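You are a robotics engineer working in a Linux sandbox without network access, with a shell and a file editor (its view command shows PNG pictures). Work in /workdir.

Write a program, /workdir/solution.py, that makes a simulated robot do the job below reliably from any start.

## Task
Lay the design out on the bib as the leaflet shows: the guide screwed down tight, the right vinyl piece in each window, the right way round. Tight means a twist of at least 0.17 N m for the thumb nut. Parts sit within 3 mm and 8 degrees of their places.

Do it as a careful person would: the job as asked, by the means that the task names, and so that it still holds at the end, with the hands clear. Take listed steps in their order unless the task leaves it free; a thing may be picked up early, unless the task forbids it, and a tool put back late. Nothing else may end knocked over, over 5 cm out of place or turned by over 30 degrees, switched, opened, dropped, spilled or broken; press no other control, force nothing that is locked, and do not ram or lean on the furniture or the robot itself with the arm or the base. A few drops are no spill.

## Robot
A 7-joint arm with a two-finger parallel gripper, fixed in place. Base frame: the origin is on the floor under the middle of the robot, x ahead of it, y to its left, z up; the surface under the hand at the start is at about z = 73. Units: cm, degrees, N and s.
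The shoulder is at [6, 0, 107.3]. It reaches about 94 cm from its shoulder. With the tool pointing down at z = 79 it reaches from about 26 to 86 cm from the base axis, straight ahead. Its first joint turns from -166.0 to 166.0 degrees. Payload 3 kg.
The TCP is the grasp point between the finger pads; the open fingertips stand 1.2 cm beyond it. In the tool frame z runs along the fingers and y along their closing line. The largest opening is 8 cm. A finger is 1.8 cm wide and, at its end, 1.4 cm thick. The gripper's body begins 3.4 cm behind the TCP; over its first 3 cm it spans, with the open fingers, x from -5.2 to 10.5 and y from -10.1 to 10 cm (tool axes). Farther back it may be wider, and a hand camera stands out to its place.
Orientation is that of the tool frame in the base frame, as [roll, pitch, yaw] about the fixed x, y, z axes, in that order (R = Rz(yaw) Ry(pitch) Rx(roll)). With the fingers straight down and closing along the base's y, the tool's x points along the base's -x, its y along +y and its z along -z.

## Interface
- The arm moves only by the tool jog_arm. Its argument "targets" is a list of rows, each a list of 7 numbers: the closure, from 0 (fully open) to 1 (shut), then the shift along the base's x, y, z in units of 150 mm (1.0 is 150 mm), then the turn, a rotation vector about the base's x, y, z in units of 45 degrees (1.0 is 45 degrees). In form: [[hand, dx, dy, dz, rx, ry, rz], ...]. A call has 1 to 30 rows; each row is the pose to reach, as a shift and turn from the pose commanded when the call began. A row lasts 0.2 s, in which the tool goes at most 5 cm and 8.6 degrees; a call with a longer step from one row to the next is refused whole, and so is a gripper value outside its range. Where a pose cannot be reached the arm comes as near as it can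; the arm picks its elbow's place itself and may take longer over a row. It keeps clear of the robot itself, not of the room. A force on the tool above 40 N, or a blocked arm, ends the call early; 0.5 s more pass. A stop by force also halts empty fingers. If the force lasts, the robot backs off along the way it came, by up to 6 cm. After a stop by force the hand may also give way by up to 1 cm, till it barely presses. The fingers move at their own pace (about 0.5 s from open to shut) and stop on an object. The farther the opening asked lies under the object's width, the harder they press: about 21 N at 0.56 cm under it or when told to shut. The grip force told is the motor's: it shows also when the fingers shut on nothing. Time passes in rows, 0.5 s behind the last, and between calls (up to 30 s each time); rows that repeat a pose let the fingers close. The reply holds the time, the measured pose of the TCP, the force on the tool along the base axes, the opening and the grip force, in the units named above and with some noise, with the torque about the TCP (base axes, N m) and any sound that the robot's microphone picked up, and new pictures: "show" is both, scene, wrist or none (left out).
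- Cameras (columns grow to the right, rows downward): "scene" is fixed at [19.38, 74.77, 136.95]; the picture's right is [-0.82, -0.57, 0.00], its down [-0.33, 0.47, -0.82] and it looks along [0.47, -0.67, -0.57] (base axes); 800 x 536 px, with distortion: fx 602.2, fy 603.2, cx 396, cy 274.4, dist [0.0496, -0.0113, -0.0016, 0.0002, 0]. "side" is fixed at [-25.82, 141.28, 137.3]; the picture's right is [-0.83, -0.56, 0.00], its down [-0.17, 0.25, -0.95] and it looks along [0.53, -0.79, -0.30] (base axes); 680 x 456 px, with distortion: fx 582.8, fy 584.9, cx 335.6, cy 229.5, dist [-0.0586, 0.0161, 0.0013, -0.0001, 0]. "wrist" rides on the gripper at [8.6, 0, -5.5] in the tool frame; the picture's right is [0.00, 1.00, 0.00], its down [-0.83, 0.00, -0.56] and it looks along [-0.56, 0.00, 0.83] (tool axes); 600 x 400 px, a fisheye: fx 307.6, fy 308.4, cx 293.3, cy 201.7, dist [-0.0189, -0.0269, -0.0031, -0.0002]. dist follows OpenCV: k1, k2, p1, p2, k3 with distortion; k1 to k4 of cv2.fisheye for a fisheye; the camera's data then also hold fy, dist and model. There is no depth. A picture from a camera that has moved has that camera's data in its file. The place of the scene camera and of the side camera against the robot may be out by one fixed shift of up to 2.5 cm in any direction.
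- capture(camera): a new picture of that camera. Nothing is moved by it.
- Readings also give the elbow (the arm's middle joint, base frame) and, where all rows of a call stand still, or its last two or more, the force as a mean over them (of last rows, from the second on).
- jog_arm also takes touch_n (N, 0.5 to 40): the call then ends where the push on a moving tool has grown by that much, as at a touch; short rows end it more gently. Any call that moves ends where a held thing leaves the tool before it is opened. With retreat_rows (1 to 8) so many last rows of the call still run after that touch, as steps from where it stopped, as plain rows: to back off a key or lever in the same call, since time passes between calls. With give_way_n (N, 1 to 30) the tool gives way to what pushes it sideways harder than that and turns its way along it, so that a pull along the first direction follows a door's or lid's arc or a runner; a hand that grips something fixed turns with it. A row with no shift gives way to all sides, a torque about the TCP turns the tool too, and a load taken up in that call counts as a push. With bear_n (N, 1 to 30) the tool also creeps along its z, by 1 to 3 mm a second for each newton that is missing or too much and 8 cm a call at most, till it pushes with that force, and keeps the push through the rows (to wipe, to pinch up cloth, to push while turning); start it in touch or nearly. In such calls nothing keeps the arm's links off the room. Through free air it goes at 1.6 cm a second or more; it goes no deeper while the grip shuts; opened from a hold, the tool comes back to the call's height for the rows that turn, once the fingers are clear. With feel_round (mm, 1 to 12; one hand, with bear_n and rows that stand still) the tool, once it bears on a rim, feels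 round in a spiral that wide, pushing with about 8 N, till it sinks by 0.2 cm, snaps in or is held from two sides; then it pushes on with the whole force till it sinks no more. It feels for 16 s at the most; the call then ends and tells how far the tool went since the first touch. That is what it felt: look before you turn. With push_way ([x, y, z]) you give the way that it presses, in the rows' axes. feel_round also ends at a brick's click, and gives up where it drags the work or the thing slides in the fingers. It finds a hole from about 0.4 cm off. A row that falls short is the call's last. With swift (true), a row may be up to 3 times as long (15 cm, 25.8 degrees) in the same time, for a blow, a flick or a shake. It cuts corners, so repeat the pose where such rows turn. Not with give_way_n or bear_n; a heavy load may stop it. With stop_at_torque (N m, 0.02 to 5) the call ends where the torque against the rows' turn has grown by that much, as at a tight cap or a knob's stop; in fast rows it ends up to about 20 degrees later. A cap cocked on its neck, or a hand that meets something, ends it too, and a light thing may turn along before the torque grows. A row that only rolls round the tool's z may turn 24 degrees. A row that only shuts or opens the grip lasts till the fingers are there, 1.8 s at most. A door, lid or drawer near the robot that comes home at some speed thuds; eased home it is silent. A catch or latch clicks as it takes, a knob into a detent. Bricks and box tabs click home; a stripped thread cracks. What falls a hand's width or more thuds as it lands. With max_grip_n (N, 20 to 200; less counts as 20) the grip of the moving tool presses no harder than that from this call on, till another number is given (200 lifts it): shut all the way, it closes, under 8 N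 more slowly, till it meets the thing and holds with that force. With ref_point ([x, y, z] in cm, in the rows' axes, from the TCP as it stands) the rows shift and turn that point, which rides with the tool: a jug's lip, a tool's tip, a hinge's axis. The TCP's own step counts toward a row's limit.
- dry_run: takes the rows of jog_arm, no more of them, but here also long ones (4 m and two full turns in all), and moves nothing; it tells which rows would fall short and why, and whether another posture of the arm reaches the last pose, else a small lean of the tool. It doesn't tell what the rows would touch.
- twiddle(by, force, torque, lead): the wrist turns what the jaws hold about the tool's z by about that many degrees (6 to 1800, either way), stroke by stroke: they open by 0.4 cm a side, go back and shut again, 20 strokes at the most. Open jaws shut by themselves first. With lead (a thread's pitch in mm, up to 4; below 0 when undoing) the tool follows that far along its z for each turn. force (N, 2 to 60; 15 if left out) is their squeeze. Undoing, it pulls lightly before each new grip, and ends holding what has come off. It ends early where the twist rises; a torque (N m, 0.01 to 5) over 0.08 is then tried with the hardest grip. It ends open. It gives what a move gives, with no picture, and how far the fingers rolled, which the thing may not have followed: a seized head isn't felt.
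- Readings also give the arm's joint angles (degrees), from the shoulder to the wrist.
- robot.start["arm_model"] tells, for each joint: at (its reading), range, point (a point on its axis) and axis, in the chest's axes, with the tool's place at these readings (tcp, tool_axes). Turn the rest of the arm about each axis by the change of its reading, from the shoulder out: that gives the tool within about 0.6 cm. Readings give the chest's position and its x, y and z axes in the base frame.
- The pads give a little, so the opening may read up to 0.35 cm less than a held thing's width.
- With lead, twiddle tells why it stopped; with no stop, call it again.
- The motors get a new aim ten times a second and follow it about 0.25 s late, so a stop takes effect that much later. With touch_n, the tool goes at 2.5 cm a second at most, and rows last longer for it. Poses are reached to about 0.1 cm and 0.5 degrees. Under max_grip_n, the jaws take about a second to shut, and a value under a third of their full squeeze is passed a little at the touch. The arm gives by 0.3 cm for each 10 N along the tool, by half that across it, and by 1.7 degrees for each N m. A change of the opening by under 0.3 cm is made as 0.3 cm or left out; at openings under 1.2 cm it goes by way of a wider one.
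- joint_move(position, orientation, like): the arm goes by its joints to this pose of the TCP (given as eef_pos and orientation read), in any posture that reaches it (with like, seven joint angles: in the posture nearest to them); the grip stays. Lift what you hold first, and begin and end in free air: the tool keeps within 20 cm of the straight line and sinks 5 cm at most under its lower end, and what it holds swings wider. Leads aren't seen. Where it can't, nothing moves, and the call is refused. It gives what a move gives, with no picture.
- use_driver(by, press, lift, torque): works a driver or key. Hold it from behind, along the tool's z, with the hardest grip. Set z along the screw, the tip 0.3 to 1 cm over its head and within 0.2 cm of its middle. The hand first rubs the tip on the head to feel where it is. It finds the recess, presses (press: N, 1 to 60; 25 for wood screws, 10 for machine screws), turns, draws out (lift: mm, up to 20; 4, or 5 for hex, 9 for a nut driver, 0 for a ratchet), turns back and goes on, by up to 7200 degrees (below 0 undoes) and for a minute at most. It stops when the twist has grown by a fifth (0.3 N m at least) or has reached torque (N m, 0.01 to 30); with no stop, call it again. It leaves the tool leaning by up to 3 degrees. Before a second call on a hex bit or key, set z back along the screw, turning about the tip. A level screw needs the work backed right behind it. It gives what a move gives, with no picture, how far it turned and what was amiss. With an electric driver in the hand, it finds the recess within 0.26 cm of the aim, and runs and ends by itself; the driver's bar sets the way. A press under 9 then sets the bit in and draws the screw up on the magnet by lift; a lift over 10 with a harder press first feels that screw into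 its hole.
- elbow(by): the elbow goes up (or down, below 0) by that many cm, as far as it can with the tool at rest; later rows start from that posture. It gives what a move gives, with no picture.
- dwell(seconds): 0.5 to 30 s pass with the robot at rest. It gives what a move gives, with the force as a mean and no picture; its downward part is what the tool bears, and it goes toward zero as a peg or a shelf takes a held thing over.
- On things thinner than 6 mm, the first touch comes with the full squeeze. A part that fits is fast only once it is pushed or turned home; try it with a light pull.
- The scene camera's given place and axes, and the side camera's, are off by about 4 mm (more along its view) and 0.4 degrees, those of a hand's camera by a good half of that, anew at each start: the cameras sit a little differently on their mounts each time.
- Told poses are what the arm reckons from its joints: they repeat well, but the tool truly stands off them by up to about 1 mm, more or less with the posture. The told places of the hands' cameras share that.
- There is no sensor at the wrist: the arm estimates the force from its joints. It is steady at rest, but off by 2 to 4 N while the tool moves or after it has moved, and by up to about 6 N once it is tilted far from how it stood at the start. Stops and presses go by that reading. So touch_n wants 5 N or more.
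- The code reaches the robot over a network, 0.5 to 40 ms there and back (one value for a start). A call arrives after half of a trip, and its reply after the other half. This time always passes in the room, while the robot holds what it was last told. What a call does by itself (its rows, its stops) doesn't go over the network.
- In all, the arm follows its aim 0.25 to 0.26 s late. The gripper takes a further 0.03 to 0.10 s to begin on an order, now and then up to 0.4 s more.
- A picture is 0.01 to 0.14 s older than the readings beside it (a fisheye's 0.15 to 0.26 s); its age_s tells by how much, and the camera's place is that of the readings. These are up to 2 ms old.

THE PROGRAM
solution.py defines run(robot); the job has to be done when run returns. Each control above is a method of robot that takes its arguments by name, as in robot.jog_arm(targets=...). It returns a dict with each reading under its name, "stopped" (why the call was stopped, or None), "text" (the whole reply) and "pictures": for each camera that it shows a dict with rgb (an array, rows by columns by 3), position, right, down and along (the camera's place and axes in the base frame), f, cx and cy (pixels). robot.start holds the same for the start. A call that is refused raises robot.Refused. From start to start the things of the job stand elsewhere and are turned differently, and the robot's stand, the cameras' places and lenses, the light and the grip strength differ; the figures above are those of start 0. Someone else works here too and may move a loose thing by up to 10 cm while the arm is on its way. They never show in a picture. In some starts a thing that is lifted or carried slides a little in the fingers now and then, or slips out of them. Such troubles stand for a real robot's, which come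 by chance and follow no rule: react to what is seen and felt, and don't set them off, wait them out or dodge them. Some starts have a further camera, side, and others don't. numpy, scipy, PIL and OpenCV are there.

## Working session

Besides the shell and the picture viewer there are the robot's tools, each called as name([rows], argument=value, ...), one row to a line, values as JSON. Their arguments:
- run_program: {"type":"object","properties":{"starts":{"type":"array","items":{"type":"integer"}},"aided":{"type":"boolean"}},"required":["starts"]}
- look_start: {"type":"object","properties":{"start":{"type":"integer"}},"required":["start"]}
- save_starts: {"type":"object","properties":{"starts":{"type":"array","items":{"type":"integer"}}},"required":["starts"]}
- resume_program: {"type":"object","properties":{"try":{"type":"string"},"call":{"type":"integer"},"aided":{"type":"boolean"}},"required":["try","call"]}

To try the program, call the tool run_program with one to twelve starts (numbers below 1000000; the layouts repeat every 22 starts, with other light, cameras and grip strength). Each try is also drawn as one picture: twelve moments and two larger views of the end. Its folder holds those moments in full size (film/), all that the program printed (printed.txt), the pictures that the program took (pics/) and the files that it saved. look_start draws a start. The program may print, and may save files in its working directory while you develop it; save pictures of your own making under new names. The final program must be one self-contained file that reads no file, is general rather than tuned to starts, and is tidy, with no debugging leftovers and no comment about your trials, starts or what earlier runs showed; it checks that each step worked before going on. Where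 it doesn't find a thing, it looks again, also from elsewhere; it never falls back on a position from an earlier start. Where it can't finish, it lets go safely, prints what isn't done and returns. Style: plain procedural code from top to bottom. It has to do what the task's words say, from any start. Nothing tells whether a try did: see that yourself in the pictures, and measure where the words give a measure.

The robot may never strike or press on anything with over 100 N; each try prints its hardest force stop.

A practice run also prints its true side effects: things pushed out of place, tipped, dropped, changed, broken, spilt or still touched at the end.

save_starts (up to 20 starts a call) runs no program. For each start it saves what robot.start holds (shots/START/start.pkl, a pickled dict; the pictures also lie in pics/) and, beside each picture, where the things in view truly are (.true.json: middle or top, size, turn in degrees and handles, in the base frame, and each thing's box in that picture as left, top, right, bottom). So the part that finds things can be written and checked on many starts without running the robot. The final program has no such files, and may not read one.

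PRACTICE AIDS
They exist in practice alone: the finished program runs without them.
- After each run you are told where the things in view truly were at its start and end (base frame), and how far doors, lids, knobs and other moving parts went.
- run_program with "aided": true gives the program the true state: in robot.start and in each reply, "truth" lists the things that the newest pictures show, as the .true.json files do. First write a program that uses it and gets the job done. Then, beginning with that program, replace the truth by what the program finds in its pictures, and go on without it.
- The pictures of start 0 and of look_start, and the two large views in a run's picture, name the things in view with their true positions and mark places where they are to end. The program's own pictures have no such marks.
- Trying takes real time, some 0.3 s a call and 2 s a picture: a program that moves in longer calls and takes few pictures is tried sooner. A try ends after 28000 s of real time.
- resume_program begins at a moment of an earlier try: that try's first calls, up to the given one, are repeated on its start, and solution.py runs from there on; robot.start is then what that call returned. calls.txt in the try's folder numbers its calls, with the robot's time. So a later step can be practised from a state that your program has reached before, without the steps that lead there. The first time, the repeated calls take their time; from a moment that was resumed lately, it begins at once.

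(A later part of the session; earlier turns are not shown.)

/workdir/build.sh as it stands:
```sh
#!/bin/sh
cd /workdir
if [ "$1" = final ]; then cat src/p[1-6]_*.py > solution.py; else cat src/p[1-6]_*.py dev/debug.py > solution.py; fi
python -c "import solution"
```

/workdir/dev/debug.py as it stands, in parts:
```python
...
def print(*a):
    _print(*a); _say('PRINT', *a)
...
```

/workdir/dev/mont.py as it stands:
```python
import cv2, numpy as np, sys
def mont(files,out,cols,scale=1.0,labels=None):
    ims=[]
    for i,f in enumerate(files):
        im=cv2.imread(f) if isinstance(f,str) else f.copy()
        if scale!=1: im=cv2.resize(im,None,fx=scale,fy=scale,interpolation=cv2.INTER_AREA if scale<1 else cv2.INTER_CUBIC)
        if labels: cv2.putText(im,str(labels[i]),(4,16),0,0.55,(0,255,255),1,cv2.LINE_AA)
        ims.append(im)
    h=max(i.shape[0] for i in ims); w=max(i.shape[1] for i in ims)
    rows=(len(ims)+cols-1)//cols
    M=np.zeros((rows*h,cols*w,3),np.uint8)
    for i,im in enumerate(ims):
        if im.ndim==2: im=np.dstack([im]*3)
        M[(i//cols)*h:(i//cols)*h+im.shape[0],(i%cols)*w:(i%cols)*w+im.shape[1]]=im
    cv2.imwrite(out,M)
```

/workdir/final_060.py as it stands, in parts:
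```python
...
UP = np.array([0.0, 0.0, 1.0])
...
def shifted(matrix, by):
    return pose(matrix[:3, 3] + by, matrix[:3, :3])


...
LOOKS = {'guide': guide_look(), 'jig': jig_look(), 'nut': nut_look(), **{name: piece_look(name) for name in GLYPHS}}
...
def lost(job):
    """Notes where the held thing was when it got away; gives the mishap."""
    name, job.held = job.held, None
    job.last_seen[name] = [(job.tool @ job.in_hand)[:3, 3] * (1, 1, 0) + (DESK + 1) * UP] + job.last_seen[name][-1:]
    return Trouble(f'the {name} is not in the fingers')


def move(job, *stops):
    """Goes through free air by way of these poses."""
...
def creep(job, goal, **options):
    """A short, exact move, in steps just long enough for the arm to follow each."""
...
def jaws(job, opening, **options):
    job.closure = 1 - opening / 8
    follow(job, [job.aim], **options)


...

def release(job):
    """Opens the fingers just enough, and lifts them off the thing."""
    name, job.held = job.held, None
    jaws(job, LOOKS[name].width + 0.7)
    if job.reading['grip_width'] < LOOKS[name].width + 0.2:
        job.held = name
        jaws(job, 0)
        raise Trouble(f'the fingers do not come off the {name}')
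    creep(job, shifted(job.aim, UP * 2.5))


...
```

resume_program(try="060_start4410", call=84)

```text
start 4410: the program ran to its end; ended at 160 s after 4 calls; force stops 1, the hardest at 40 N; side effects: none; picture: runs/063_start4410/film.png
truly, at the start (base frame, cm): pressing jig middle [68.1, 11.1, 75.0], turned -88.0 degrees; vinyl letter middle [50.1, -12.5, 74.0], turned 86.0 degrees; vinyl letter middle [40.4, -14.1, 74.0], turned -106.0 degrees; vinyl heart motif middle [72.8, -19.4, 74.5], turned 59.0 degrees; vinyl letter middle [66.4, -23.0, 74.5], turned -94.0 degrees; vinyl letter middle [78.4, -13.9, 74.5], turned 106.0 degrees; vinyl diamond motif middle [71.8, -28.4, 74.5], turned 179.0 degrees; vinyl letter middle [79.1, -29.8, 74.5], turned -82.0 degrees; vinyl flower motif middle [80.0, -19.3, 74.5], turned 169.0 degrees; placement guide middle [71.5, 46.7, 75.0], turned -8.0 degrees; thumb nut middle [59.1, 33.8, 74.2], turned 156.0 degrees; thumb nut middle [73.8, 34.9, 74.2], turned 88.0 degrees; vinyl star motif middle [59.2, -23.0, 74.5], turned -98.0 degrees; transfer tray middle [70.0, -23.0, 73.6], turned -90.0 degrees
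truly, at the end (base frame, cm): pressing jig middle [68.1, 11.1, 75.0], turned -88.0 degrees; vinyl letter middle [50.1, -12.5, 74.0], turned 86.0 degrees; vinyl letter middle [40.4, -14.1, 74.0], turned -106.0 degrees; vinyl heart motif middle [72.8, -19.4, 74.5], turned 59.0 degrees; vinyl letter middle [66.4, -23.0, 74.5], turned -94.0 degrees; vinyl diamond motif middle [71.8, -28.4, 74.5], turned 179.0 degrees; vinyl letter middle [79.1, -29.8, 74.5], turned -82.0 degrees; vinyl flower motif middle [80.0, -19.3, 74.5], turned 169.0 degrees; placement guide middle [69.6, 11.2, 76.9], turned -88.0 degrees; thumb nut middle [59.1, 33.8, 74.2], turned 156.0 degrees; thumb nut middle [73.8, 34.9, 74.2], turned 88.0 degrees; bib design leaflet middle [96.5, 9.5, 86.3], turned -90.0 degrees; guide tray middle [69.1, 44.2, 73.6], turned -92.0 degrees; transfer tray middle [70.0, -23.0, 73.6], turned -90.0 degrees; vinyl star motif middle [59.2, -23.0, 74.5], turned -98.0 degrees; vinyl ring motif middle [66.4, -30.2, 74.5], turned -85.0 degrees
start {'clock': 158.2, 'eef_pos': [75.99, 11.73, 77.26], 'orientation': [179.4, -21.0, -58.2], 'ft_force': [1.7, -0.5, 0.6], 'mean force': [1.4, 0.32, 1.68], 'moment': [0.03, 0.23, -0.01], 'grip_width': 2.46, 'finger_force': 0.0, 'stopped': 'stopped in row 1: the force on the tool passed its limit at 40 N (the readings are from after the stop); the commanded pose is now the measured one'}
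clock: 158.2
eef_pos: [75.99, 11.73, 77.26]
orientation: [179.4, -21.0, -58.2]
ft_force: [1.7, -0.5, 0.6]
mean force: [1.4, 0.32, 1.68]
moment: [0.03, 0.23, -0.01]
grip_width: 2.46
finger_force: 0.0
joint angles: [25.3, 51.5, -15.3, 90.8, -15.1, 34.4, -93.4]
elbow: [33.8, 10.71, 120.7]
joints allow a turn about the tool's z of: [250.0, -130.0]
chest position: [-0.02, -0.02, 107.32]
chest axes: [[1.0, 0.0, 0.0], [0.0, 1.0, 0.0], [0.0, 0.0, 1.0]]
stops so far: 1, the hardest at 40 N
stopped in row 1: the force on the tool passed its limit at 40 N (the readings are from after the stop); the commanded pose is now the measured one
open {'clock': 159.9, 'eef_pos': [76.0, 11.73, 77.26], 'orientation': [179.4, -21.0, -58.2], 'ft_force': [1.8, -0.4, 0.5], 'mean force': [1.81, -0.49, 0.58], 'moment': [0.01, 0.24, 0.0], 'grip_width': 3.15, 'finger_force': 0.1, 'stopped': None}
clock: 159.9
eef_pos: [76.0, 11.73, 77.26]
orientation: [179.4, -21.0, -58.2]
ft_force: [1.8, -0.4, 0.5]
mean force: [1.81, -0.49, 0.58]
moment: [0.01, 0.24, 0.0]
grip_width: 3.15
finger_force: 0.1
joint angles: [25.3, 51.5, -15.3, 90.8, -15.1, 34.4, -93.4]
elbow: [33.8, 10.71, 120.7]
joints allow a turn about the tool's z of: [250.0, -130.0]
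chest position: [-0.02, -0.02, 107.32]
chest axes: [[1.0, 0.0, 0.0], [0.0, 1.0, 0.0], [0.0, 0.0, 1.0]]
stops so far: 1, the hardest at 40 N
```

```bash
cd /workdir; cp final_060.py solution.py; ls runs | tail -3
```

```text
061_start4410
062_start4410
063_start4410
```

```bash
cd /workdir; ls runs/062_start4410/pics | grep png | tail; python - <<'E'
import sys,cv2,glob
sys.path.insert(0,'dev')
from mont import mont
w=sorted(glob.glob('runs/062_start4410/pics/*_wrist.png'))[-2:]
s=sorted(glob.glob('runs/062_start4410/pics/*_scene.png'))[-1:]
ims=[cv2.resize(cv2.imread(f)[220:400,170:440],(810,540),interpolation=cv2.INTER_CUBIC) for f in w]+[cv2.resize(cv2.imread(f)[140:320,230:500],(810,540),interpolation=cv2.INTER_CUBIC) for f in s]
mont(ims,'dev/a.png',2,1,[f[-14:] for f in w+s])
E
```

```text
107_wrist.png
108_scene.png
109_side.png
110_scene.png
110_wrist.png
```

View /workdir/dev/a.png

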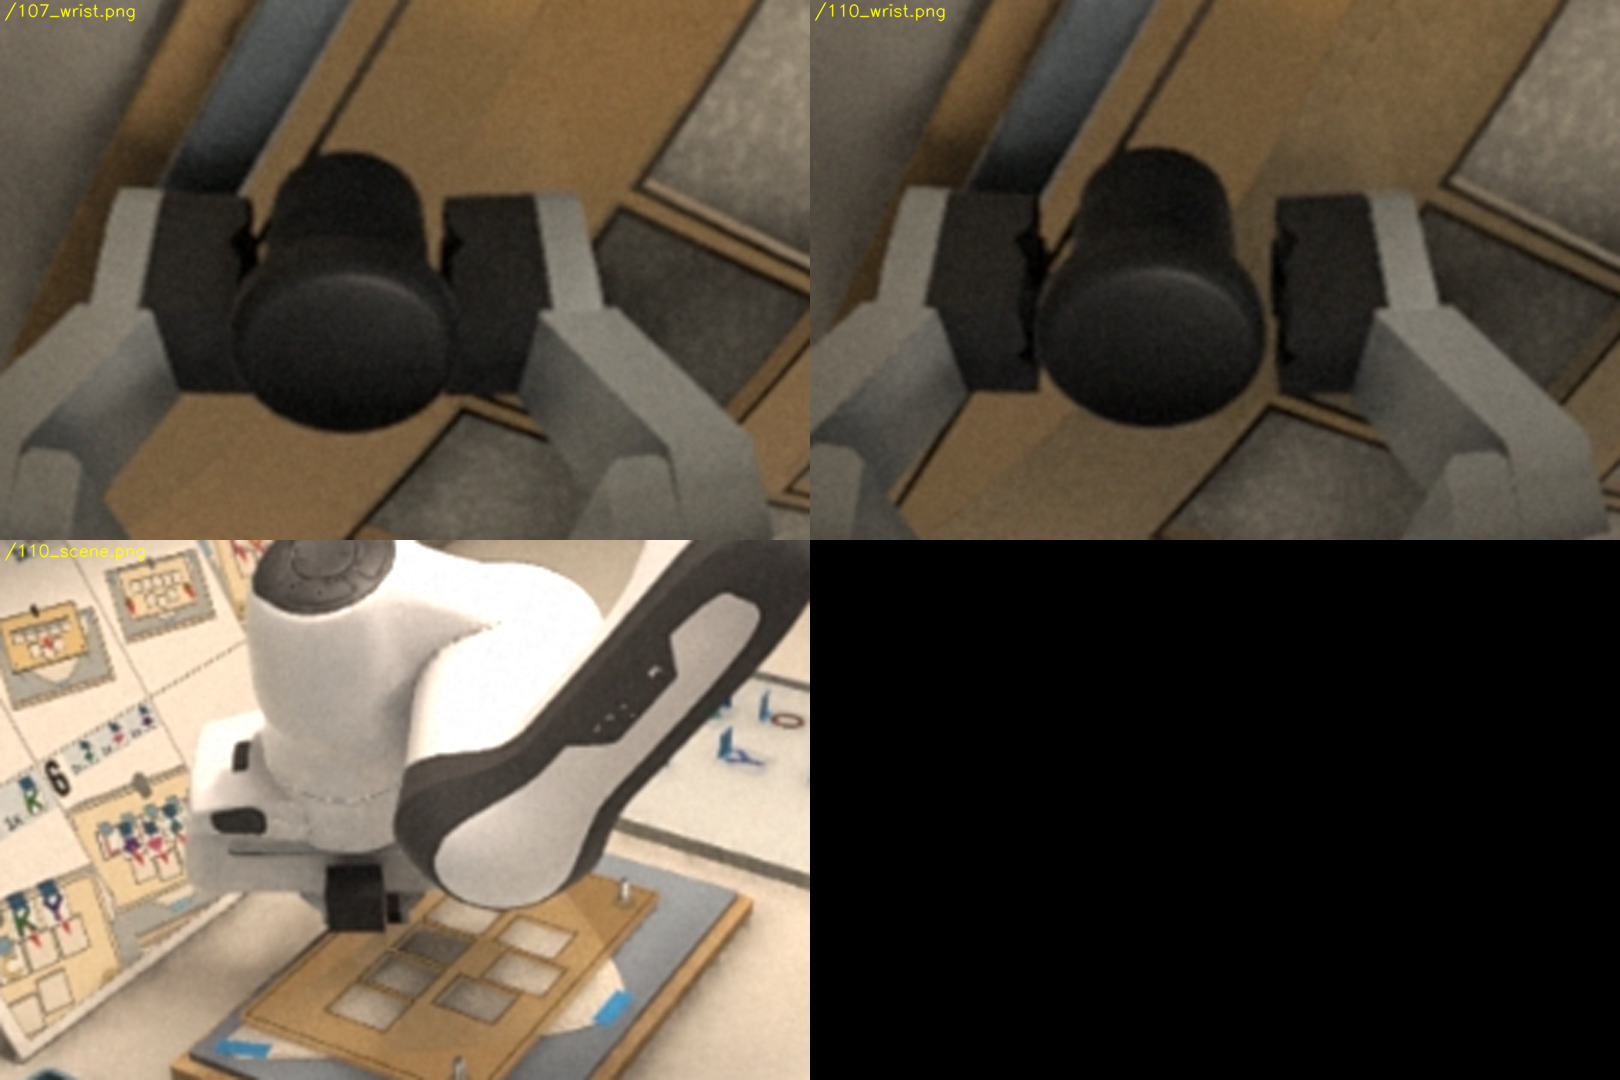

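```bash
cd /workdir; cat > dev/exp_open.py <<'E'
import numpy as np
def show(tag, r):
    print(tag, {k: r.get(k) for k in ('clock','eef_pos','orientation','mean force','moment','grip_width','finger_force','stopped')})
def run(robot):
    r = robot.jog_arm(targets=[[1,0,0,0,0,0,0]]*3)
    show('wait', r)
    r = robot.jog_arm(targets=[[1-3.2/8,0,0,0,0,0,0]]*5)
    show('open', r)
E
cp dev/exp_open.py solution.py
```

```text
(no output)
```

resume_program(try="060_start4410", call=83)

```text
start 4410: the program ran to its end; ended at 159 s after 2 calls; force stops 1, the hardest at 40 N; side effects: bib guide is still touched; picture: runs/064_start4410/film.png
truly, at the start (base frame, cm): pressing jig middle [68.1, 11.1, 75.0], turned -88.0 degrees; vinyl letter middle [50.1, -12.5, 74.0], turned 86.0 degrees; vinyl letter middle [40.4, -14.1, 74.0], turned -106.0 degrees; vinyl heart motif middle [72.8, -19.4, 74.5], turned 59.0 degrees; vinyl letter middle [66.4, -23.0, 74.5], turned -94.0 degrees; vinyl letter middle [78.4, -13.9, 74.5], turned 106.0 degrees; vinyl diamond motif middle [71.8, -28.4, 74.5], turned 179.0 degrees; vinyl letter middle [79.1, -29.8, 74.5], turned -82.0 degrees; vinyl flower motif middle [80.0, -19.3, 74.5], turned 169.0 degrees; placement guide middle [71.5, 46.7, 75.0], turned -8.0 degrees; thumb nut middle [59.1, 33.8, 74.2], turned 156.0 degrees; thumb nut middle [73.8, 34.9, 74.2], turned 88.0 degrees; vinyl star motif middle [59.2, -23.0, 74.5], turned -98.0 degrees; transfer tray middle [70.0, -23.0, 73.6], turned -90.0 degrees
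truly, at the end (base frame, cm): pressing jig middle [68.1, 11.1, 75.0], turned -88.0 degrees; vinyl letter middle [50.1, -12.5, 74.0], turned 86.0 degrees; vinyl letter middle [40.4, -14.1, 74.0], turned -106.0 degrees; vinyl heart motif middle [72.8, -19.4, 74.5], turned 59.0 degrees; vinyl letter middle [66.4, -23.0, 74.5], turned -94.0 degrees; vinyl diamond motif middle [71.8, -28.4, 74.5], turned 179.0 degrees; vinyl letter middle [79.1, -29.8, 74.5], turned -82.0 degrees; vinyl flower motif middle [80.0, -19.3, 74.5], turned 169.0 degrees; placement guide middle [69.6, 11.2, 76.9], turned -88.0 degrees; thumb nut middle [59.1, 33.8, 74.2], turned 156.0 degrees; thumb nut middle [73.8, 34.9, 74.2], turned 88.0 degrees; bib design leaflet middle [96.5, 9.5, 86.3], turned -90.0 degrees; guide tray middle [69.1, 44.2, 73.6], turned -92.0 degrees; transfer tray middle [70.0, -23.0, 73.6], turned -90.0 degrees; vinyl star motif middle [59.2, -23.0, 74.5], turned -98.0 degrees; vinyl ring motif middle [66.4, -30.2, 74.5], turned -85.0 degrees
wait {'clock': 158.1, 'eef_pos': [76.04, 11.74, 77.26], 'orientation': [179.3, -21.2, -58.2], 'mean force': [1.93, 0.31, 0.79], 'moment': [0.17, 0.25, 0.04], 'grip_width': 2.1, 'finger_force': 20.5, 'stopped': None}
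open {'clock': 159.2, 'eef_pos': [76.0, 11.76, 77.23], 'orientation': [179.4, -21.0, -58.2], 'mean force': [1.11, 0.22, 2.15], 'moment': [0.09, 0.16, 0.07], 'grip_width': 2.25, 'finger_force': 0.1, 'stopped': 'stopped in row 1: the force on the tool passed its limit at 40 N (the readings are from after the stop); the commanded pose is now the measured one'}
```

```bash
cd /workdir; cat > solution.py <<'E'
import numpy as np
def show(tag, r):
    print(tag, {k: r.get(k) for k in ('clock','eef_pos','orientation','mean force','moment','grip_width','finger_force','stopped')})
def run(robot):
    r = robot.jog_arm(targets=[[1,0,0,0.15/15,0,0,0]]*5)
    show('lift', r)
    r = robot.jog_arm(targets=[[1-3.2/8,0,0,0,0,0,0]]*5)
    show('open', r)
E
```

```text
(no output)
```

resume_program(try="060_start4410", call=83)

```text
start 4410: the program ran to its end; ended at 161 s after 2 calls; force stops 0; side effects: none; picture: runs/065_start4410/film.png
truly, at the start (base frame, cm): pressing jig middle [68.1, 11.1, 75.0], turned -88.0 degrees; vinyl letter middle [50.1, -12.5, 74.0], turned 86.0 degrees; vinyl letter middle [40.4, -14.1, 74.0], turned -106.0 degrees; vinyl heart motif middle [72.8, -19.4, 74.5], turned 59.0 degrees; vinyl letter middle [66.4, -23.0, 74.5], turned -94.0 degrees; vinyl letter middle [78.4, -13.9, 74.5], turned 106.0 degrees; vinyl diamond motif middle [71.8, -28.4, 74.5], turned 179.0 degrees; vinyl letter middle [79.1, -29.8, 74.5], turned -82.0 degrees; vinyl flower motif middle [80.0, -19.3, 74.5], turned 169.0 degrees; placement guide middle [71.5, 46.7, 75.0], turned -8.0 degrees; thumb nut middle [59.1, 33.8, 74.2], turned 156.0 degrees; thumb nut middle [73.8, 34.9, 74.2], turned 88.0 degrees; vinyl star motif middle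 [59.2, -23.0, 74.5], turned -98.0 degrees; transfer tray middle [70.0, -23.0, 73.6], turned -90.0 degrees
truly, at the end (base frame, cm): pressing jig middle [68.1, 11.1, 75.0], turned -88.0 degrees; vinyl letter middle [50.1, -12.5, 74.0], turned 86.0 degrees; vinyl letter middle [40.4, -14.1, 74.0], turned -106.0 degrees; vinyl heart motif middle [72.8, -19.4, 74.5], turned 59.0 degrees; vinyl letter middle [66.4, -23.0, 74.5], turned -94.0 degrees; vinyl letter middle [78.4, -13.9, 74.5], turned 106.0 degrees; vinyl diamond motif middle [71.8, -28.4, 74.5], turned 179.0 degrees; vinyl letter middle [79.1, -29.8, 74.5], turned -82.0 degrees; vinyl flower motif middle [80.0, -19.3, 74.5], turned 169.0 degrees; placement guide middle [69.6, 11.2, 76.9], turned -88.0 degrees; thumb nut middle [59.1, 33.8, 74.2], turned 156.0 degrees; thumb nut middle [73.8, 34.9, 74.2], turned 88.0 degrees; bib design leaflet middle [96.5, 9.5, 86.3], turned -90.0 degrees; guide tray middle [69.1, 44.2, 73.6], turned -92.0 degrees; transfer tray middle [70.0, -23.0, 73.6], turned -90.0 degrees; vinyl star motif middle [59.2, -23.0, 74.5], turned -98.0 degrees
lift {'clock': 158.5, 'eef_pos': [76.02, 11.71, 77.41], 'orientation': [179.4, -21.3, -58.2], 'mean force': [1.28, 0.52, -0.58], 'moment': [0.06, 0.15, 0.01], 'grip_width': 2.1, 'finger_force': 20.8, 'stopped': None}
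open {'clock': 160.6, 'eef_pos': [76.02, 11.7, 77.4], 'orientation': [179.4, -21.3, -58.2], 'mean force': [1.34, 0.26, 0.19], 'moment': [0.07, 0.26, 0.0], 'grip_width': 3.21, 'finger_force': 0.1, 'stopped': None}
```

```bash
cd /workdir; cp final_060.py solution.py
```

```text
(no output)
```

```bash
cd /workdir; python - <<'E'
import glob
f=[p for p in glob.glob('src/p*.py') if 'def release(job)' in open(p).read()][0]
s=open(f).read()
old='''    name, job.held = job.held, None
    jaws(job, LOOKS[name].width + 0.7)
'''
new='''    name, job.held = job.held, None
    # The guide is eased up first, so that no fingertip bears on its plate as the jaws part.
    if name == 'guide':
        creep(job, shifted(job.aim, UP * 0.15))
    jaws(job, LOOKS[name].width + 0.7)
'''
assert s.count(old)==1
open(f,'w').write(s.replace(old,new))
E
./build.sh final; diff solution.py final_060.py; ./build.sh
```

```text
953,955d952
<     # The guide is eased up first, so that no fingertip bears on its plate as the jaws part.
<     if name == 'guide':
<         creep(job, shifted(job.aim, UP * 0.15))
```

run_program(starts=[4411,4412,4413,4414,4415,4416,4417,4418,4419,4420,4421,4432])

```text
start 4411: the program ran to its end; ended at 1356 s after 563 calls; force stops 0; side effects: none; picture: runs/066_start4411/film.png
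truly, at the start (base frame, cm): pressing jig middle [71.0, 13.4, 75.0], turned -90.0 degrees; vinyl letter middle [59.7, -23.8, 74.5], turned -118.0 degrees; vinyl letter middle [44.9, -8.4, 74.0], turned 97.0 degrees; vinyl heart motif middle [66.4, -10.8, 74.5], turned -80.0 degrees; vinyl letter middle [66.4, -18.0, 74.5], turned -94.0 degrees; vinyl letter middle [74.9, -16.3, 74.5], turned -38.0 degrees; vinyl diamond motif middle [82.8, -15.4, 74.5], turned 21.0 degrees; vinyl letter middle [81.8, -27.4, 74.5], turned -15.0 degrees; vinyl flower motif middle [82.0, -8.9, 74.5], turned 110.0 degrees; placement guide middle [68.9, 50.4, 75.0], turned 178.0 degrees; thumb nut middle [66.3, 38.7, 74.2], turned -155.0 degrees; thumb nut middle [74.8, 37.0, 74.2], turned -175.0 degrees; vinyl star motif middle [59.2, -18.0, 74.5], turned -98.0 degrees; transfer tray middle [70.0, -18.0, 73.6], turned -90.0 degrees
truly, at the end (base frame, cm): pressing jig middle [70.9, 13.3, 75.0], turned -89.0 degrees; vinyl letter middle [74.1, 9.8, 76.4], turned -89.0 degrees; vinyl letter middle [74.1, 17.0, 76.4], turned -90.0 degrees; vinyl heart motif middle [67.9, 13.4, 76.4], turned -89.0 degrees; vinyl letter middle [74.1, 6.2, 76.4], turned -89.0 degrees; vinyl letter middle [74.0, 20.6, 76.4], turned -89.0 degrees; vinyl diamond motif middle [69.2, 9.8, 76.4], turned -89.0 degrees; vinyl letter middle [74.0, 13.4, 76.4], turned -89.0 degrees; vinyl flower motif middle [69.1, 17.0, 76.4], turned -89.0 degrees; placement guide middle [72.3, 13.4, 76.9], turned -89.0 degrees; thumb nut middle [66.5, 3.1, 76.5], turned 176.0 degrees; thumb nut middle [66.3, 23.5, 76.5], turned 173.0 degrees; vinyl star motif middle [59.2, -18.0, 74.5], turned -98.0 degrees; transfer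 tray middle [70.0, -18.0, 73.6], turned -90.0 degrees
Mishap: the pictures of the guide do not agree.
Done.

start 4412: the program ran to its end; ended at 1402 s after 573 calls; force stops 0; side effects: none; picture: runs/066_start4412/film.png
truly, at the start (base frame, cm): pressing jig middle [61.8, 0.2, 75.0], turned -172.0 degrees; vinyl letter middle [49.3, -33.3, 74.0], turned -114.0 degrees; vinyl letter middle [57.4, -26.4, 74.5], turned -73.0 degrees; vinyl heart motif middle [67.6, -26.8, 74.5], turned -94.0 degrees; vinyl letter middle [64.9, -35.2, 74.5], turned 4.0 degrees; vinyl letter middle [79.0, -31.7, 74.5], turned 46.0 degrees; vinyl diamond motif middle [80.4, -25.4, 74.5], turned 79.0 degrees; vinyl letter middle [72.7, -41.9, 74.5], turned 52.0 degrees; vinyl flower motif middle [80.6, -39.5, 74.5], turned -111.0 degrees; placement guide middle [70.0, 35.1, 75.0], turned -180.0 degrees; thumb nut middle [68.0, 23.5, 74.2], turned 117.0 degrees; thumb nut middle [81.4, 22.3, 74.2], turned 28.0 degrees; guide tray middle [70.0, 32.0, 73.6], turned -90.0 degrees
truly, at the end (base frame, cm): pressing jig middle [61.8, 0.2, 75.0], turned -172.0 degrees; vinyl letter middle [58.7, -3.4, 76.4], turned -172.0 degrees; vinyl letter middle [65.8, -2.4, 76.4], turned -172.0 degrees; vinyl heart motif middle [61.4, 3.2, 76.4], turned -173.0 degrees; vinyl letter middle [55.1, -3.9, 76.4], turned -172.0 degrees; vinyl letter middle [69.4, -2.1, 76.4], turned -172.0 degrees; vinyl diamond motif middle [58.0, 1.5, 76.4], turned -172.0 degrees; vinyl letter middle [62.3, -2.9, 76.4], turned -172.0 degrees; vinyl flower motif middle [65.2, 2.4, 76.4], turned -173.0 degrees; placement guide middle [62.0, -1.2, 76.9], turned -172.0 degrees; thumb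 nut middle [71.3, 6.1, 76.5], turned 102.0 degrees; thumb nut middle [51.1, 3.3, 76.5], turned 53.0 degrees; vinyl star motif middle [59.2, -33.0, 74.5], turned -98.0 degrees
Mishap: the guide is no longer where it was.
Done.

start 4413: the program ran to its end; ended at 1333 s after 539 calls; force stops 0; side effects: none; picture: runs/066_start4413/film.png
truly, at the start (base frame, cm): pressing jig middle [65.9, 5.5, 75.0], turned 171.0 degrees; vinyl letter middle [43.3, -27.4, 74.0], turned -140.0 degrees; vinyl letter middle [57.8, -37.4, 74.5], turned -115.0 degrees; vinyl heart motif middle [67.7, -29.4, 74.5], turned 172.0 degrees; vinyl letter middle [82.3, -30.7, 74.5], turned -9.0 degrees; vinyl letter middle [64.6, -20.5, 74.5], turned 156.0 degrees; vinyl diamond motif middle [73.3, -23.3, 74.5], turned -83.0 degrees; vinyl letter middle [75.3, -36.3, 74.5], turned 35.0 degrees; vinyl flower motif middle [80.5, -22.8, 74.5], turned 26.0 degrees; placement guide middle [71.3, 42.8, 75.0], turned 179.0 degrees; thumb nut middle [66.0, 30.6, 74.2], turned 89.0 degrees; thumb nut middle [81.6, 31.3, 74.2], turned -117.0 degrees; guide tray middle [71.2, 39.7, 73.6], turned -91.0 degrees
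truly, at the end (base frame, cm): pressing jig middle [65.9, 5.5, 75.0], turned 171.0 degrees; vinyl letter middle [61.8, 2.8, 76.4], turned 171.0 degrees; vinyl letter middle [68.9, 1.8, 76.4], turned 171.0 degrees; vinyl heart motif middle [66.3, 8.4, 76.4], turned 171.0 degrees; vinyl letter middle [58.1, 3.4, 76.4], turned 171.0 degrees; vinyl letter middle [72.3, 1.2, 76.4], turned 171.0 degrees; vinyl diamond motif middle [62.6, 7.8, 76.4], turned 171.0 degrees; vinyl letter middle [65.3, 2.4, 76.4], turned 172.0 degrees; vinyl flower motif middle [69.7, 6.7, 76.4], turned 172.0 degrees; placement guide middle [65.6, 4.1, 76.9], turned 171.0 degrees; thumb nut middle [76.7, 8.4, 76.5], turned 66.0 degrees; thumb nut middle [56.5, 11.5, 76.5], turned -96.0 degrees; vinyl star motif middle [59.2, -28.0, 74.5], turned -98.0 degrees
Done.

start 4414: the program ran to its end; ended at 1331 s after 545 calls; force stops 0; side effects: none; picture: runs/066_start4414/film.png
truly, at the start (base frame, cm): pressing jig middle [58.7, 0.3, 75.0], turned -12.0 degrees; vinyl letter middle [49.6, -20.7, 74.0], turned 33.0 degrees; vinyl letter middle [49.2, -32.2, 74.0], turned 7.0 degrees; vinyl heart motif middle [69.1, -18.3, 74.5], turned -19.0 degrees; vinyl letter middle [66.4, -28.0, 74.5], turned -94.0 degrees; vinyl letter middle [78.5, -22.0, 74.5], turned -55.0 degrees; vinyl diamond motif middle [73.6, -28.0, 74.5], turned -87.0 degrees; vinyl letter middle [75.9, -37.8, 74.5], turned 69.0 degrees; vinyl flower motif middle [82.7, -35.8, 74.5], turned 83.0 degrees; placement guide middle [69.3, 42.6, 75.0], turned 177.0 degrees; thumb nut middle [56.0, 22.1, 73.7], turned 152.0 degrees; thumb nut middle [73.8, 30.1, 74.2], turned 87.0 degrees; vinyl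 star motif middle [59.2, -28.0, 74.5], turned -98.0 degrees; transfer tray middle [70.0, -28.0, 73.6], turned -90.0 degrees; vinyl ring motif middle [66.4, -35.2, 74.5], turned -85.0 degrees
truly, at the end (base frame, cm): pressing jig middle [58.6, 0.4, 75.0], turned -12.0 degrees; vinyl letter middle [62.8, 2.8, 76.4], turned -12.0 degrees; vinyl letter middle [55.8, 4.4, 76.4], turned -13.0 degrees; vinyl heart motif middle [58.1, -2.5, 76.4], turned -12.0 degrees; vinyl letter middle [66.4, 2.0, 76.4], turned -12.0 degrees; vinyl letter middle [52.4, 5.1, 76.4], turned -12.0 degrees; vinyl diamond motif middle [61.8, -2.1, 76.4], turned -13.0 degrees; vinyl letter middle [59.3, 3.6, 76.4], turned -13.0 degrees; vinyl flower motif middle [54.7, -0.5, 76.4], turned -12.0 degrees; placement guide middle [59.0, 1.8, 76.9], turned -12.0 degrees; thumb nut middle [67.6, -6.2, 76.5], turned 121.0 degrees; thumb nut middle [47.7, -1.8, 76.5], turned 49.0 degrees; vinyl star motif middle [59.2, -28.0, 74.5], turned -98.0 degrees; transfer tray middle [70.0, -28.0, 73.6], turned -90.0 degrees
Mishap: the flower is no longer where it was.
Done.

start 4415: the program ran to its end; ended at 1303 s after 532 calls; force stops 0; side effects: none; picture: runs/066_start4415/film.png
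truly, at the start (base frame, cm): pressing jig middle [67.6, 9.5, 75.0], turned -91.0 degrees; vinyl letter middle [45.4, -30.0, 74.0], turned -129.0 degrees; vinyl letter middle [59.2, -30.2, 74.5], turned -87.0 degrees; vinyl heart motif middle [80.7, -28.8, 74.5], turned -126.0 degrees; vinyl letter middle [65.5, -19.4, 74.5], turned 103.0 degrees; vinyl letter middle [82.3, -17.3, 74.5], turned -134.0 degrees; vinyl diamond motif middle [72.7, -24.3, 74.5], turned 86.0 degrees; vinyl letter middle [73.6, -30.2, 74.5], turned -80.0 degrees; vinyl flower motif middle [74.7, -13.7, 74.5], turned 131.0 degrees; placement guide middle [68.0, 44.4, 75.0], turned -2.0 degrees; thumb nut middle [63.3, 34.0, 74.2], turned 88.0 degrees; thumb nut middle [69.7, 32.6, 74.2], turned 174.0 degrees; vinyl star motif middle [59.2, -23.0, 74.5], turned -98.0 degrees
truly, at the end (base frame, cm): pressing jig middle [67.5, 9.4, 75.0], turned -91.0 degrees; vinyl letter middle [70.7, 5.8, 76.4], turned -91.0 degrees; vinyl letter middle [70.9, 12.9, 76.4], turned -92.0 degrees; vinyl heart motif middle [64.6, 9.5, 76.4], turned -91.0 degrees; vinyl letter middle [70.6, 2.2, 76.4], turned -91.0 degrees; vinyl letter middle [70.9, 16.6, 76.4], turned -91.0 degrees; vinyl diamond motif middle [65.7, 5.9, 76.4], turned -92.0 degrees; vinyl letter middle [70.7, 9.4, 76.4], turned -92.0 degrees; vinyl flower motif middle [65.9, 13.1, 76.4], turned -91.0 degrees; placement guide middle [69.0, 9.4, 76.9], turned -91.0 degrees; thumb nut middle [62.8, -0.6, 76.5], turned 65.0 degrees; thumb nut middle [63.3, 19.7, 76.5], turned 137.0 degrees; vinyl star motif middle [59.2, -23.0, 74.5], turned -98.0 degrees
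Done.

start 4416: the program ran to its end; ended at 1335 s after 546 calls; force stops 0; side effects: none; picture: runs/066_start4416/film.png
truly, at the start (base frame, cm): pressing jig middle [66.9, 14.3, 75.0], turned -98.0 degrees; vinyl letter middle [47.7, -17.6, 74.0], turned 173.0 degrees; vinyl letter middle [59.2, -25.2, 74.5], turned -87.0 degrees; vinyl heart motif middle [63.5, -11.0, 74.5], turned -164.0 degrees; vinyl letter middle [66.4, -18.0, 74.5], turned -94.0 degrees; vinyl letter middle [81.0, -23.4, 74.5], turned -42.0 degrees; vinyl diamond motif middle [76.8, -10.9, 74.5], turned -156.0 degrees; vinyl letter middle [73.6, -25.2, 74.5], turned -80.0 degrees; vinyl flower motif middle [73.8, -18.5, 74.5], turned 38.0 degrees; placement guide middle [71.8, 52.9, 75.0], turned -179.0 degrees; thumb nut middle [61.3, 39.1, 74.2], turned 56.0 degrees; thumb nut middle [74.8, 39.8, 74.2], turned 179.0 degrees; vinyl star motif middle [59.2, -18.0, 74.5], turned -98.0 degrees; vinyl ring motif middle [66.4, -25.2, 74.5], turned -85.0 degrees; transfer tray middle [70.0, -18.0, 73.6], turned -90.0 degrees
truly, at the end (base frame, cm): pressing jig middle [66.8, 14.4, 75.0], turned -98.0 degrees; vinyl letter middle [69.5, 10.4, 76.4], turned -98.0 degrees; vinyl letter middle [70.5, 17.5, 76.4], turned -98.0 degrees; vinyl heart motif middle [63.9, 14.8, 76.4], turned -98.0 degrees; vinyl letter middle [69.0, 6.8, 76.4], turned -98.0 degrees; vinyl letter middle [71.0, 21.0, 76.4], turned -98.0 degrees; vinyl diamond motif middle [64.5, 11.1, 76.4], turned -98.0 degrees; vinyl letter middle [70.0, 13.9, 76.4], turned -98.0 degrees; vinyl flower motif middle [65.5, 18.2, 76.4], turned -98.0 degrees; placement guide middle [68.2, 14.2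, 76.9], turned -98.0 degrees; thumb nut middle [63.8, 25.1, 76.5], turned 16.0 degrees; thumb nut middle [60.9, 4.9, 76.5], turned 140.0 degrees; vinyl star motif middle [59.2, -18.0, 74.5], turned -98.0 degrees
Done.

start 4417: the program ran to its end; ended at 726 s after 392 calls; force stops 0; side effects: none; picture: runs/066_start4417/film.png
truly, at the start (base frame, cm): pressing jig middle [67.3, 7.9, 75.0], turned -177.0 degrees; vinyl letter middle [48.9, -15.6, 74.0], turned -66.0 degrees; vinyl letter middle [58.0, -32.8, 74.5], turned -42.0 degrees; vinyl heart motif middle [67.3, -20.4, 74.5], turned 88.0 degrees; vinyl letter middle [76.9, -17.6, 74.5], turned -59.0 degrees; vinyl letter middle [83.0, -17.1, 74.5], turned -45.0 degrees; vinyl diamond motif middle [73.6, -23.0, 74.5], turned -87.0 degrees; vinyl letter middle [77.5, -28.4, 74.5], turned -165.0 degrees; vinyl flower motif middle [80.8, -23.0, 74.5], turned -94.0 degrees; placement guide middle [70.0, 45.1, 75.0], turned -180.0 degrees; thumb nut middle [66.6, 30.7, 74.2], turned 47.0 degrees; thumb nut middle [78.6, 32.2, 74.2], turned 69.0 degrees
truly, at the end (base frame, cm): pressing jig middle [67.3, 7.9, 75.0], turned -177.0 degrees; vinyl letter middle [48.9, -15.6, 74.0], turned -66.0 degrees; vinyl letter middle [58.0, -32.8, 74.5], turned -42.0 degrees; vinyl heart motif middle [67.3, -20.4, 74.5], turned 88.0 degrees; vinyl letter middle [76.9, -17.6, 74.5], turned -59.0 degrees; vinyl letter middle [83.0, -17.1, 74.5], turned -45.0 degrees; vinyl diamond motif middle [73.6, -23.0, 74.5], turned -87.0 degrees; vinyl letter middle [77.5, -28.4, 74.5], turned -165.0 degrees; vinyl flower motif middle [80.8, -23.0, 74.5], turned -94.0 degrees; placement guide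 middle [67.4, 6.4, 76.9], turned -177.0 degrees; thumb nut middle [72.4, 33.3, 75.3], turned 33.0 degrees; thumb nut middle [83.0, 23.8, 76.2], turned 109.0 degrees; guide tray middle [70.4, 25.3, 75.4], turned -50.0 degrees
Mishap: the guide is no longer where it was.
Mishap: the guide is no longer where it was.
Mishap: the guide is no longer where it was.
Mishap: the nut is no longer where it was.
Mishap: the guide is no longer where it was.
Mishap: the guide is no longer where it was.
Mishap: the nut is not in the fingers.
Mishap: the guide is no longer where it was.
Mishap: the nut does not go down into its place.
Stopped, as it went wrong eight times. Not done: nut 1, nut 2, the L, the U, the C, the K, the Y, the flower, the heart, the diamond, the last look

start 4418: the program ran to its end; ended at 1315 s after 542 calls; force stops 1, the hardest at 40 N; side effects: none; picture: runs/066_start4418/film.png
truly, at the start (base frame, cm): pressing jig middle [59.4, -2.4, 75.0], turned -179.0 degrees; vinyl letter middle [59.7, -27.2, 74.5], turned 23.0 degrees; vinyl letter middle [48.9, -27.9, 74.0], turned 9.0 degrees; vinyl heart motif middle [69.8, -28.1, 74.5], turned 147.0 degrees; vinyl letter middle [83.4, -40.3, 74.5], turned -19.0 degrees; vinyl letter middle [80.1, -26.8, 74.5], turned 152.0 degrees; vinyl diamond motif middle [73.7, -36.1, 74.5], turned 30.0 degrees; vinyl letter middle [73.5, -42.6, 74.5], turned 0.0 degrees; vinyl flower motif middle [65.7, -34.5, 74.5], turned 114.0 degrees; placement guide middle [69.2, 35.5, 75.0], turned 178.0 degrees; thumb nut middle [58.0, 22.5, 74.2], turned 126.0 degrees; thumb nut middle [82.9, 23.7, 74.2], turned 126.0 degrees; guide tray middle [69.1, 32.4, 73.6], turned -92.0 degrees
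truly, at the end (base frame, cm): pressing jig middle [59.4, -2.4, 75.0], turned -179.0 degrees; vinyl letter middle [55.8, -5.6, 76.4], turned -179.0 degrees; vinyl letter middle [62.9, -5.5, 76.4], turned -179.0 degrees; vinyl heart motif middle [59.2, 0.5, 76.4], turned -179.0 degrees; vinyl letter middle [52.2, -5.8, 76.4], turned -178.0 degrees; vinyl letter middle [66.6, -5.5, 76.4], turned -178.0 degrees; vinyl diamond motif middle [55.7, -0.7, 76.4], turned -179.0 degrees; vinyl letter middle [59.3, -5.7, 76.4], turned -179.0 degrees; vinyl flower motif middle [62.9, -0.5, 76.4], turned -179.0 degrees; placement guide middle [59.4, -3.8, 76.9], turned -179.0 degrees; thumb nut middle [49.1, 1.9, 76.5], turned 41.0 degrees; thumb nut middle [69.5, 2.3, 76.5], turned 152.0 degrees; vinyl star motif middle [59.2, -33.0, 74.5], turned -98.0 degrees; transfer tray middle [70.0, -33.0, 73.6], turned -90.0 degrees
Done.

start 4419: the program ran to its end; ended at 1339 s after 550 calls; force stops 0; side effects: none; picture: runs/066_start4419/film.png
truly, at the start (base frame, cm): pressing jig middle [67.9, 4.1, 75.0], turned -93.0 degrees; vinyl letter middle [48.8, -29.3, 74.0], turned -2.0 degrees; vinyl letter middle [57.2, -34.5, 74.5], turned 154.0 degrees; vinyl heart motif middle [79.3, -20.7, 74.5], turned -78.0 degrees; vinyl letter middle [65.2, -27.0, 74.5], turned -148.0 degrees; vinyl letter middle [72.8, -29.1, 74.5], turned 6.0 degrees; vinyl diamond motif middle [83.2, -28.1, 74.5], turned -143.0 degrees; vinyl letter middle [73.3, -18.7, 74.5], turned 128.0 degrees; vinyl flower motif middle [81.0, -35.5, 74.5], turned 141.0 degrees; placement guide middle [69.1, 41.5, 75.0], turned 179.0 degrees; thumb nut middle [65.4, 28.4, 74.2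], turned 107.0 degrees; thumb nut middle [69.6, 29.2, 74.2], turned 2.0 degrees; vinyl star motif middle [59.2, -28.0, 74.5], turned -98.0 degrees; transfer tray middle [70.0, -28.0, 73.6], turned -90.0 degrees; vinyl ring motif middle [66.4, -35.2, 74.5], turned -85.0 degrees
truly, at the end (base frame, cm): pressing jig middle [67.8, 4.2, 75.0], turned -93.0 degrees; vinyl letter middle [70.8, 0.4, 76.4], turned -93.0 degrees; vinyl letter middle [71.2, 7.6, 76.4], turned -93.0 degrees; vinyl heart motif middle [64.8, 4.3, 76.4], turned -93.0 degrees; vinyl letter middle [70.6, -3.2, 76.4], turned -93.0 degrees; vinyl letter middle [71.4, 11.2, 76.4], turned -93.0 degrees; vinyl diamond motif middle [65.9, 0.7, 76.4], turned -93.0 degrees; vinyl letter middle [71.1, 4.1, 76.4], turned -93.0 degrees; vinyl flower motif middle [66.3, 7.8, 76.4], turned -93.0 degrees; placement guide middle [69.2, 4.1, 76.9], turned -93.0 degrees; thumb nut middle [62.8, -5.8, 76.5], turned 55.0 degrees; thumb nut middle [63.8, 14.6, 76.5], turned -3.0 degrees; vinyl star motif middle [59.2, -28.0, 74.5], turned -98.0 degrees; transfer tray middle [70.0, -28.0, 73.6], turned -90.0 degrees; vinyl ring motif middle [66.4, -35.2, 74.5], turned -85.0 degrees
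Done.

start 4420: the program ran to its end; ended at 1270 s after 524 calls; force stops 0; side effects: none; picture: runs/066_start4420/film.png
truly, at the start (base frame, cm): pressing jig middle [73.5, 0.6, 75.0], turned -89.0 degrees; vinyl letter middle [40.2, -25.7, 74.0], turned -60.0 degrees; vinyl letter middle [59.6, -27.6, 74.5], turned 175.0 degrees; vinyl heart motif middle [64.8, -26.8, 74.5], turned 178.0 degrees; vinyl letter middle [67.5, -33.3, 74.5], turned 113.0 degrees; vinyl letter middle [78.2, -22.5, 74.5], turned -87.0 degrees; vinyl diamond motif middle [74.6, -31.4, 74.5], turned 91.0 degrees; vinyl letter middle [77.9, -41.1, 74.5], turned -107.0 degrees; vinyl flower motif middle [83.6, -31.4, 74.5], turned -167.0 degrees; placement guide middle [69.0, 36.6, 75.0], turned -179.0 degrees; thumb nut middle [67.1, 24.5, 74.2], turned -121.0 degrees; thumb nut middle [78.2, 23.8, 74.2], turned 17.0 degrees; guide tray middle [69.0, 33.5, 73.6], turned -89.0 degrees
truly, at the end (base frame, cm): pressing jig middle [73.5, 0.5, 75.0], turned -88.0 degrees; vinyl letter middle [76.9, -3.0, 76.4], turned -88.0 degrees; vinyl letter middle [76.7, 4.2, 76.4], turned -88.0 degrees; vinyl heart motif middle [70.5, 0.4, 76.4], turned -88.0 degrees; vinyl letter middle [77.0, -6.6, 76.4], turned -88.0 degrees; vinyl letter middle [76.6, 7.8, 76.4], turned -88.0 degrees; vinyl diamond motif middle [71.8, -3.2, 76.4], turned -88.0 degrees; vinyl letter middle [76.8, 0.6, 76.4], turned -88.0 degrees; vinyl flower motif middle [71.7, 4.0, 76.4], turned -88.0 degrees; placement guide middle [75.0, 0.6, 76.9], turned -88.0 degrees; thumb nut middle [69.3, -9.8, 76.5], turned -160.0 degrees; thumb nut middle [68.7, 10.6, 76.5], turned -55.0 degrees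; vinyl star motif middle [59.4, -32.9, 74.5], turned -98.0 degrees
Done.

start 4421: the program ran to its end; ended at 1395 s after 579 calls; force stops 0; side effects: none; picture: runs/066_start4421/film.png
truly, at the start (base frame, cm): pressing jig middle [67.2, 16.6, 75.0], turned -5.0 degrees; vinyl letter middle [38.0, -15.1, 74.0], turned -1.0 degrees; vinyl letter middle [59.5, -6.1, 74.5], turned -179.0 degrees; vinyl heart motif middle [80.3, -3.3, 74.5], turned 116.0 degrees; vinyl letter middle [82.4, -18.8, 74.5], turned 176.0 degrees; vinyl letter middle [73.6, -5.8, 74.5], turned -98.0 degrees; vinyl diamond motif middle [76.9, -19.2, 74.5], turned -88.0 degrees; vinyl letter middle [80.9, -9.9, 74.5], turned 137.0 degrees; vinyl flower motif middle [67.6, -14.6, 74.5], turned -175.0 degrees; placement guide middle [70.0, 55.1, 75.0], turned -180.0 degrees; thumb nut middle [55.1, 36.8, 73.7], turned -106.0 degrees; thumb nut middle [69.2, 44.5, 74.2], turned -178.0 degrees; vinyl star motif middle [59.2, -13.0, 74.5], turned -98.0 degrees; vinyl ring motif middle [66.4, -20.2, 74.5], turned -85.0 degrees
truly, at the end (base frame, cm): pressing jig middle [67.1, 16.6, 75.0], turned -5.0 degrees; vinyl letter middle [71.0, 19.4, 76.4], turned -5.0 degrees; vinyl letter middle [63.8, 20.1, 76.4], turned -5.0 degrees; vinyl heart motif middle [66.9, 13.6, 76.4], turned -5.0 degrees; vinyl letter middle [74.5, 19.1, 76.4], turned -5.0 degrees; vinyl letter middle [60.3, 20.4, 76.4], turned -5.0 degrees; vinyl diamond motif middle [70.6, 14.5, 76.4], turned -5.0 degrees; vinyl letter middle [67.5, 19.8, 76.4], turned -5.0 degrees; vinyl flower motif middle [63.4, 15.1, 76.4], turned -5.0 degrees; placement guide middle [67.3, 18.0, 76.9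], turned -5.0 degrees; thumb nut middle [76.9, 11.2, 76.5], turned -113.0 degrees; thumb nut middle [56.5, 13.0, 76.5], turned 115.0 degrees; vinyl star motif middle [59.2, -13.0, 74.5], turned -98.0 degrees; transfer tray middle [70.0, -13.0, 73.6], turned -90.0 degrees
Mishap: the fingers met something beside the guide.
Mishap: the nut is not in the fingers.
Done.

start 4432: the program ran to its end; ended at 1365 s after 534 calls; force stops 0; side effects: none; picture: runs/066_start4432/film.png
truly, at the start (base frame, cm): pressing jig middle [68.1, 11.1, 75.0], turned -88.0 degrees; vinyl letter middle [50.1, -12.5, 74.0], turned 86.0 degrees; vinyl letter middle [40.4, -14.1, 74.0], turned -106.0 degrees; vinyl heart motif middle [72.8, -19.4, 74.5], turned 59.0 degrees; vinyl letter middle [66.4, -23.0, 74.5], turned -94.0 degrees; vinyl letter middle [78.4, -13.9, 74.5], turned 106.0 degrees; vinyl diamond motif middle [71.8, -28.4, 74.5], turned 179.0 degrees; vinyl letter middle [79.1, -29.8, 74.5], turned -82.0 degrees; vinyl flower motif middle [80.0, -19.3, 74.5], turned 169.0 degrees; placement guide middle [71.5, 46.7, 75.0], turned -8.0 degrees; thumb nut middle [59.1, 33.8, 74.2], turned 156.0 degrees; thumb nut middle [73.8, 34.9, 74.2], turned 88.0 degrees
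truly, at the end (base frame, cm): pressing jig middle [68.1, 11.1, 75.0], turned -88.0 degrees; vinyl letter middle [71.5, 7.6, 76.4], turned -88.0 degrees; vinyl letter middle [71.3, 14.8, 76.4], turned -89.0 degrees; vinyl heart motif middle [65.2, 11.1, 76.4], turned -88.0 degrees; vinyl letter middle [71.6, 4.0, 76.4], turned -88.0 degrees; vinyl letter middle [71.2, 18.4, 76.4], turned -89.0 degrees; vinyl diamond motif middle [66.5, 7.5, 76.4], turned -88.0 degrees; vinyl letter middle [71.3, 11.3, 76.4], turned -88.0 degrees; vinyl flower motif middle [66.3, 14.7, 76.4], turned -88.0 degrees; placement guide middle [69.6, 11.2, 76.9], turned -88.0 degrees; thumb nut middle [63.9, 0.8, 76.5], turned 100.0 degrees; thumb nut middle [63.3, 21.2, 76.5], turned 70.0 degrees; vinyl star motif middle [59.2, -23.0, 74.5], turned -98.0 degrees
Done.
```

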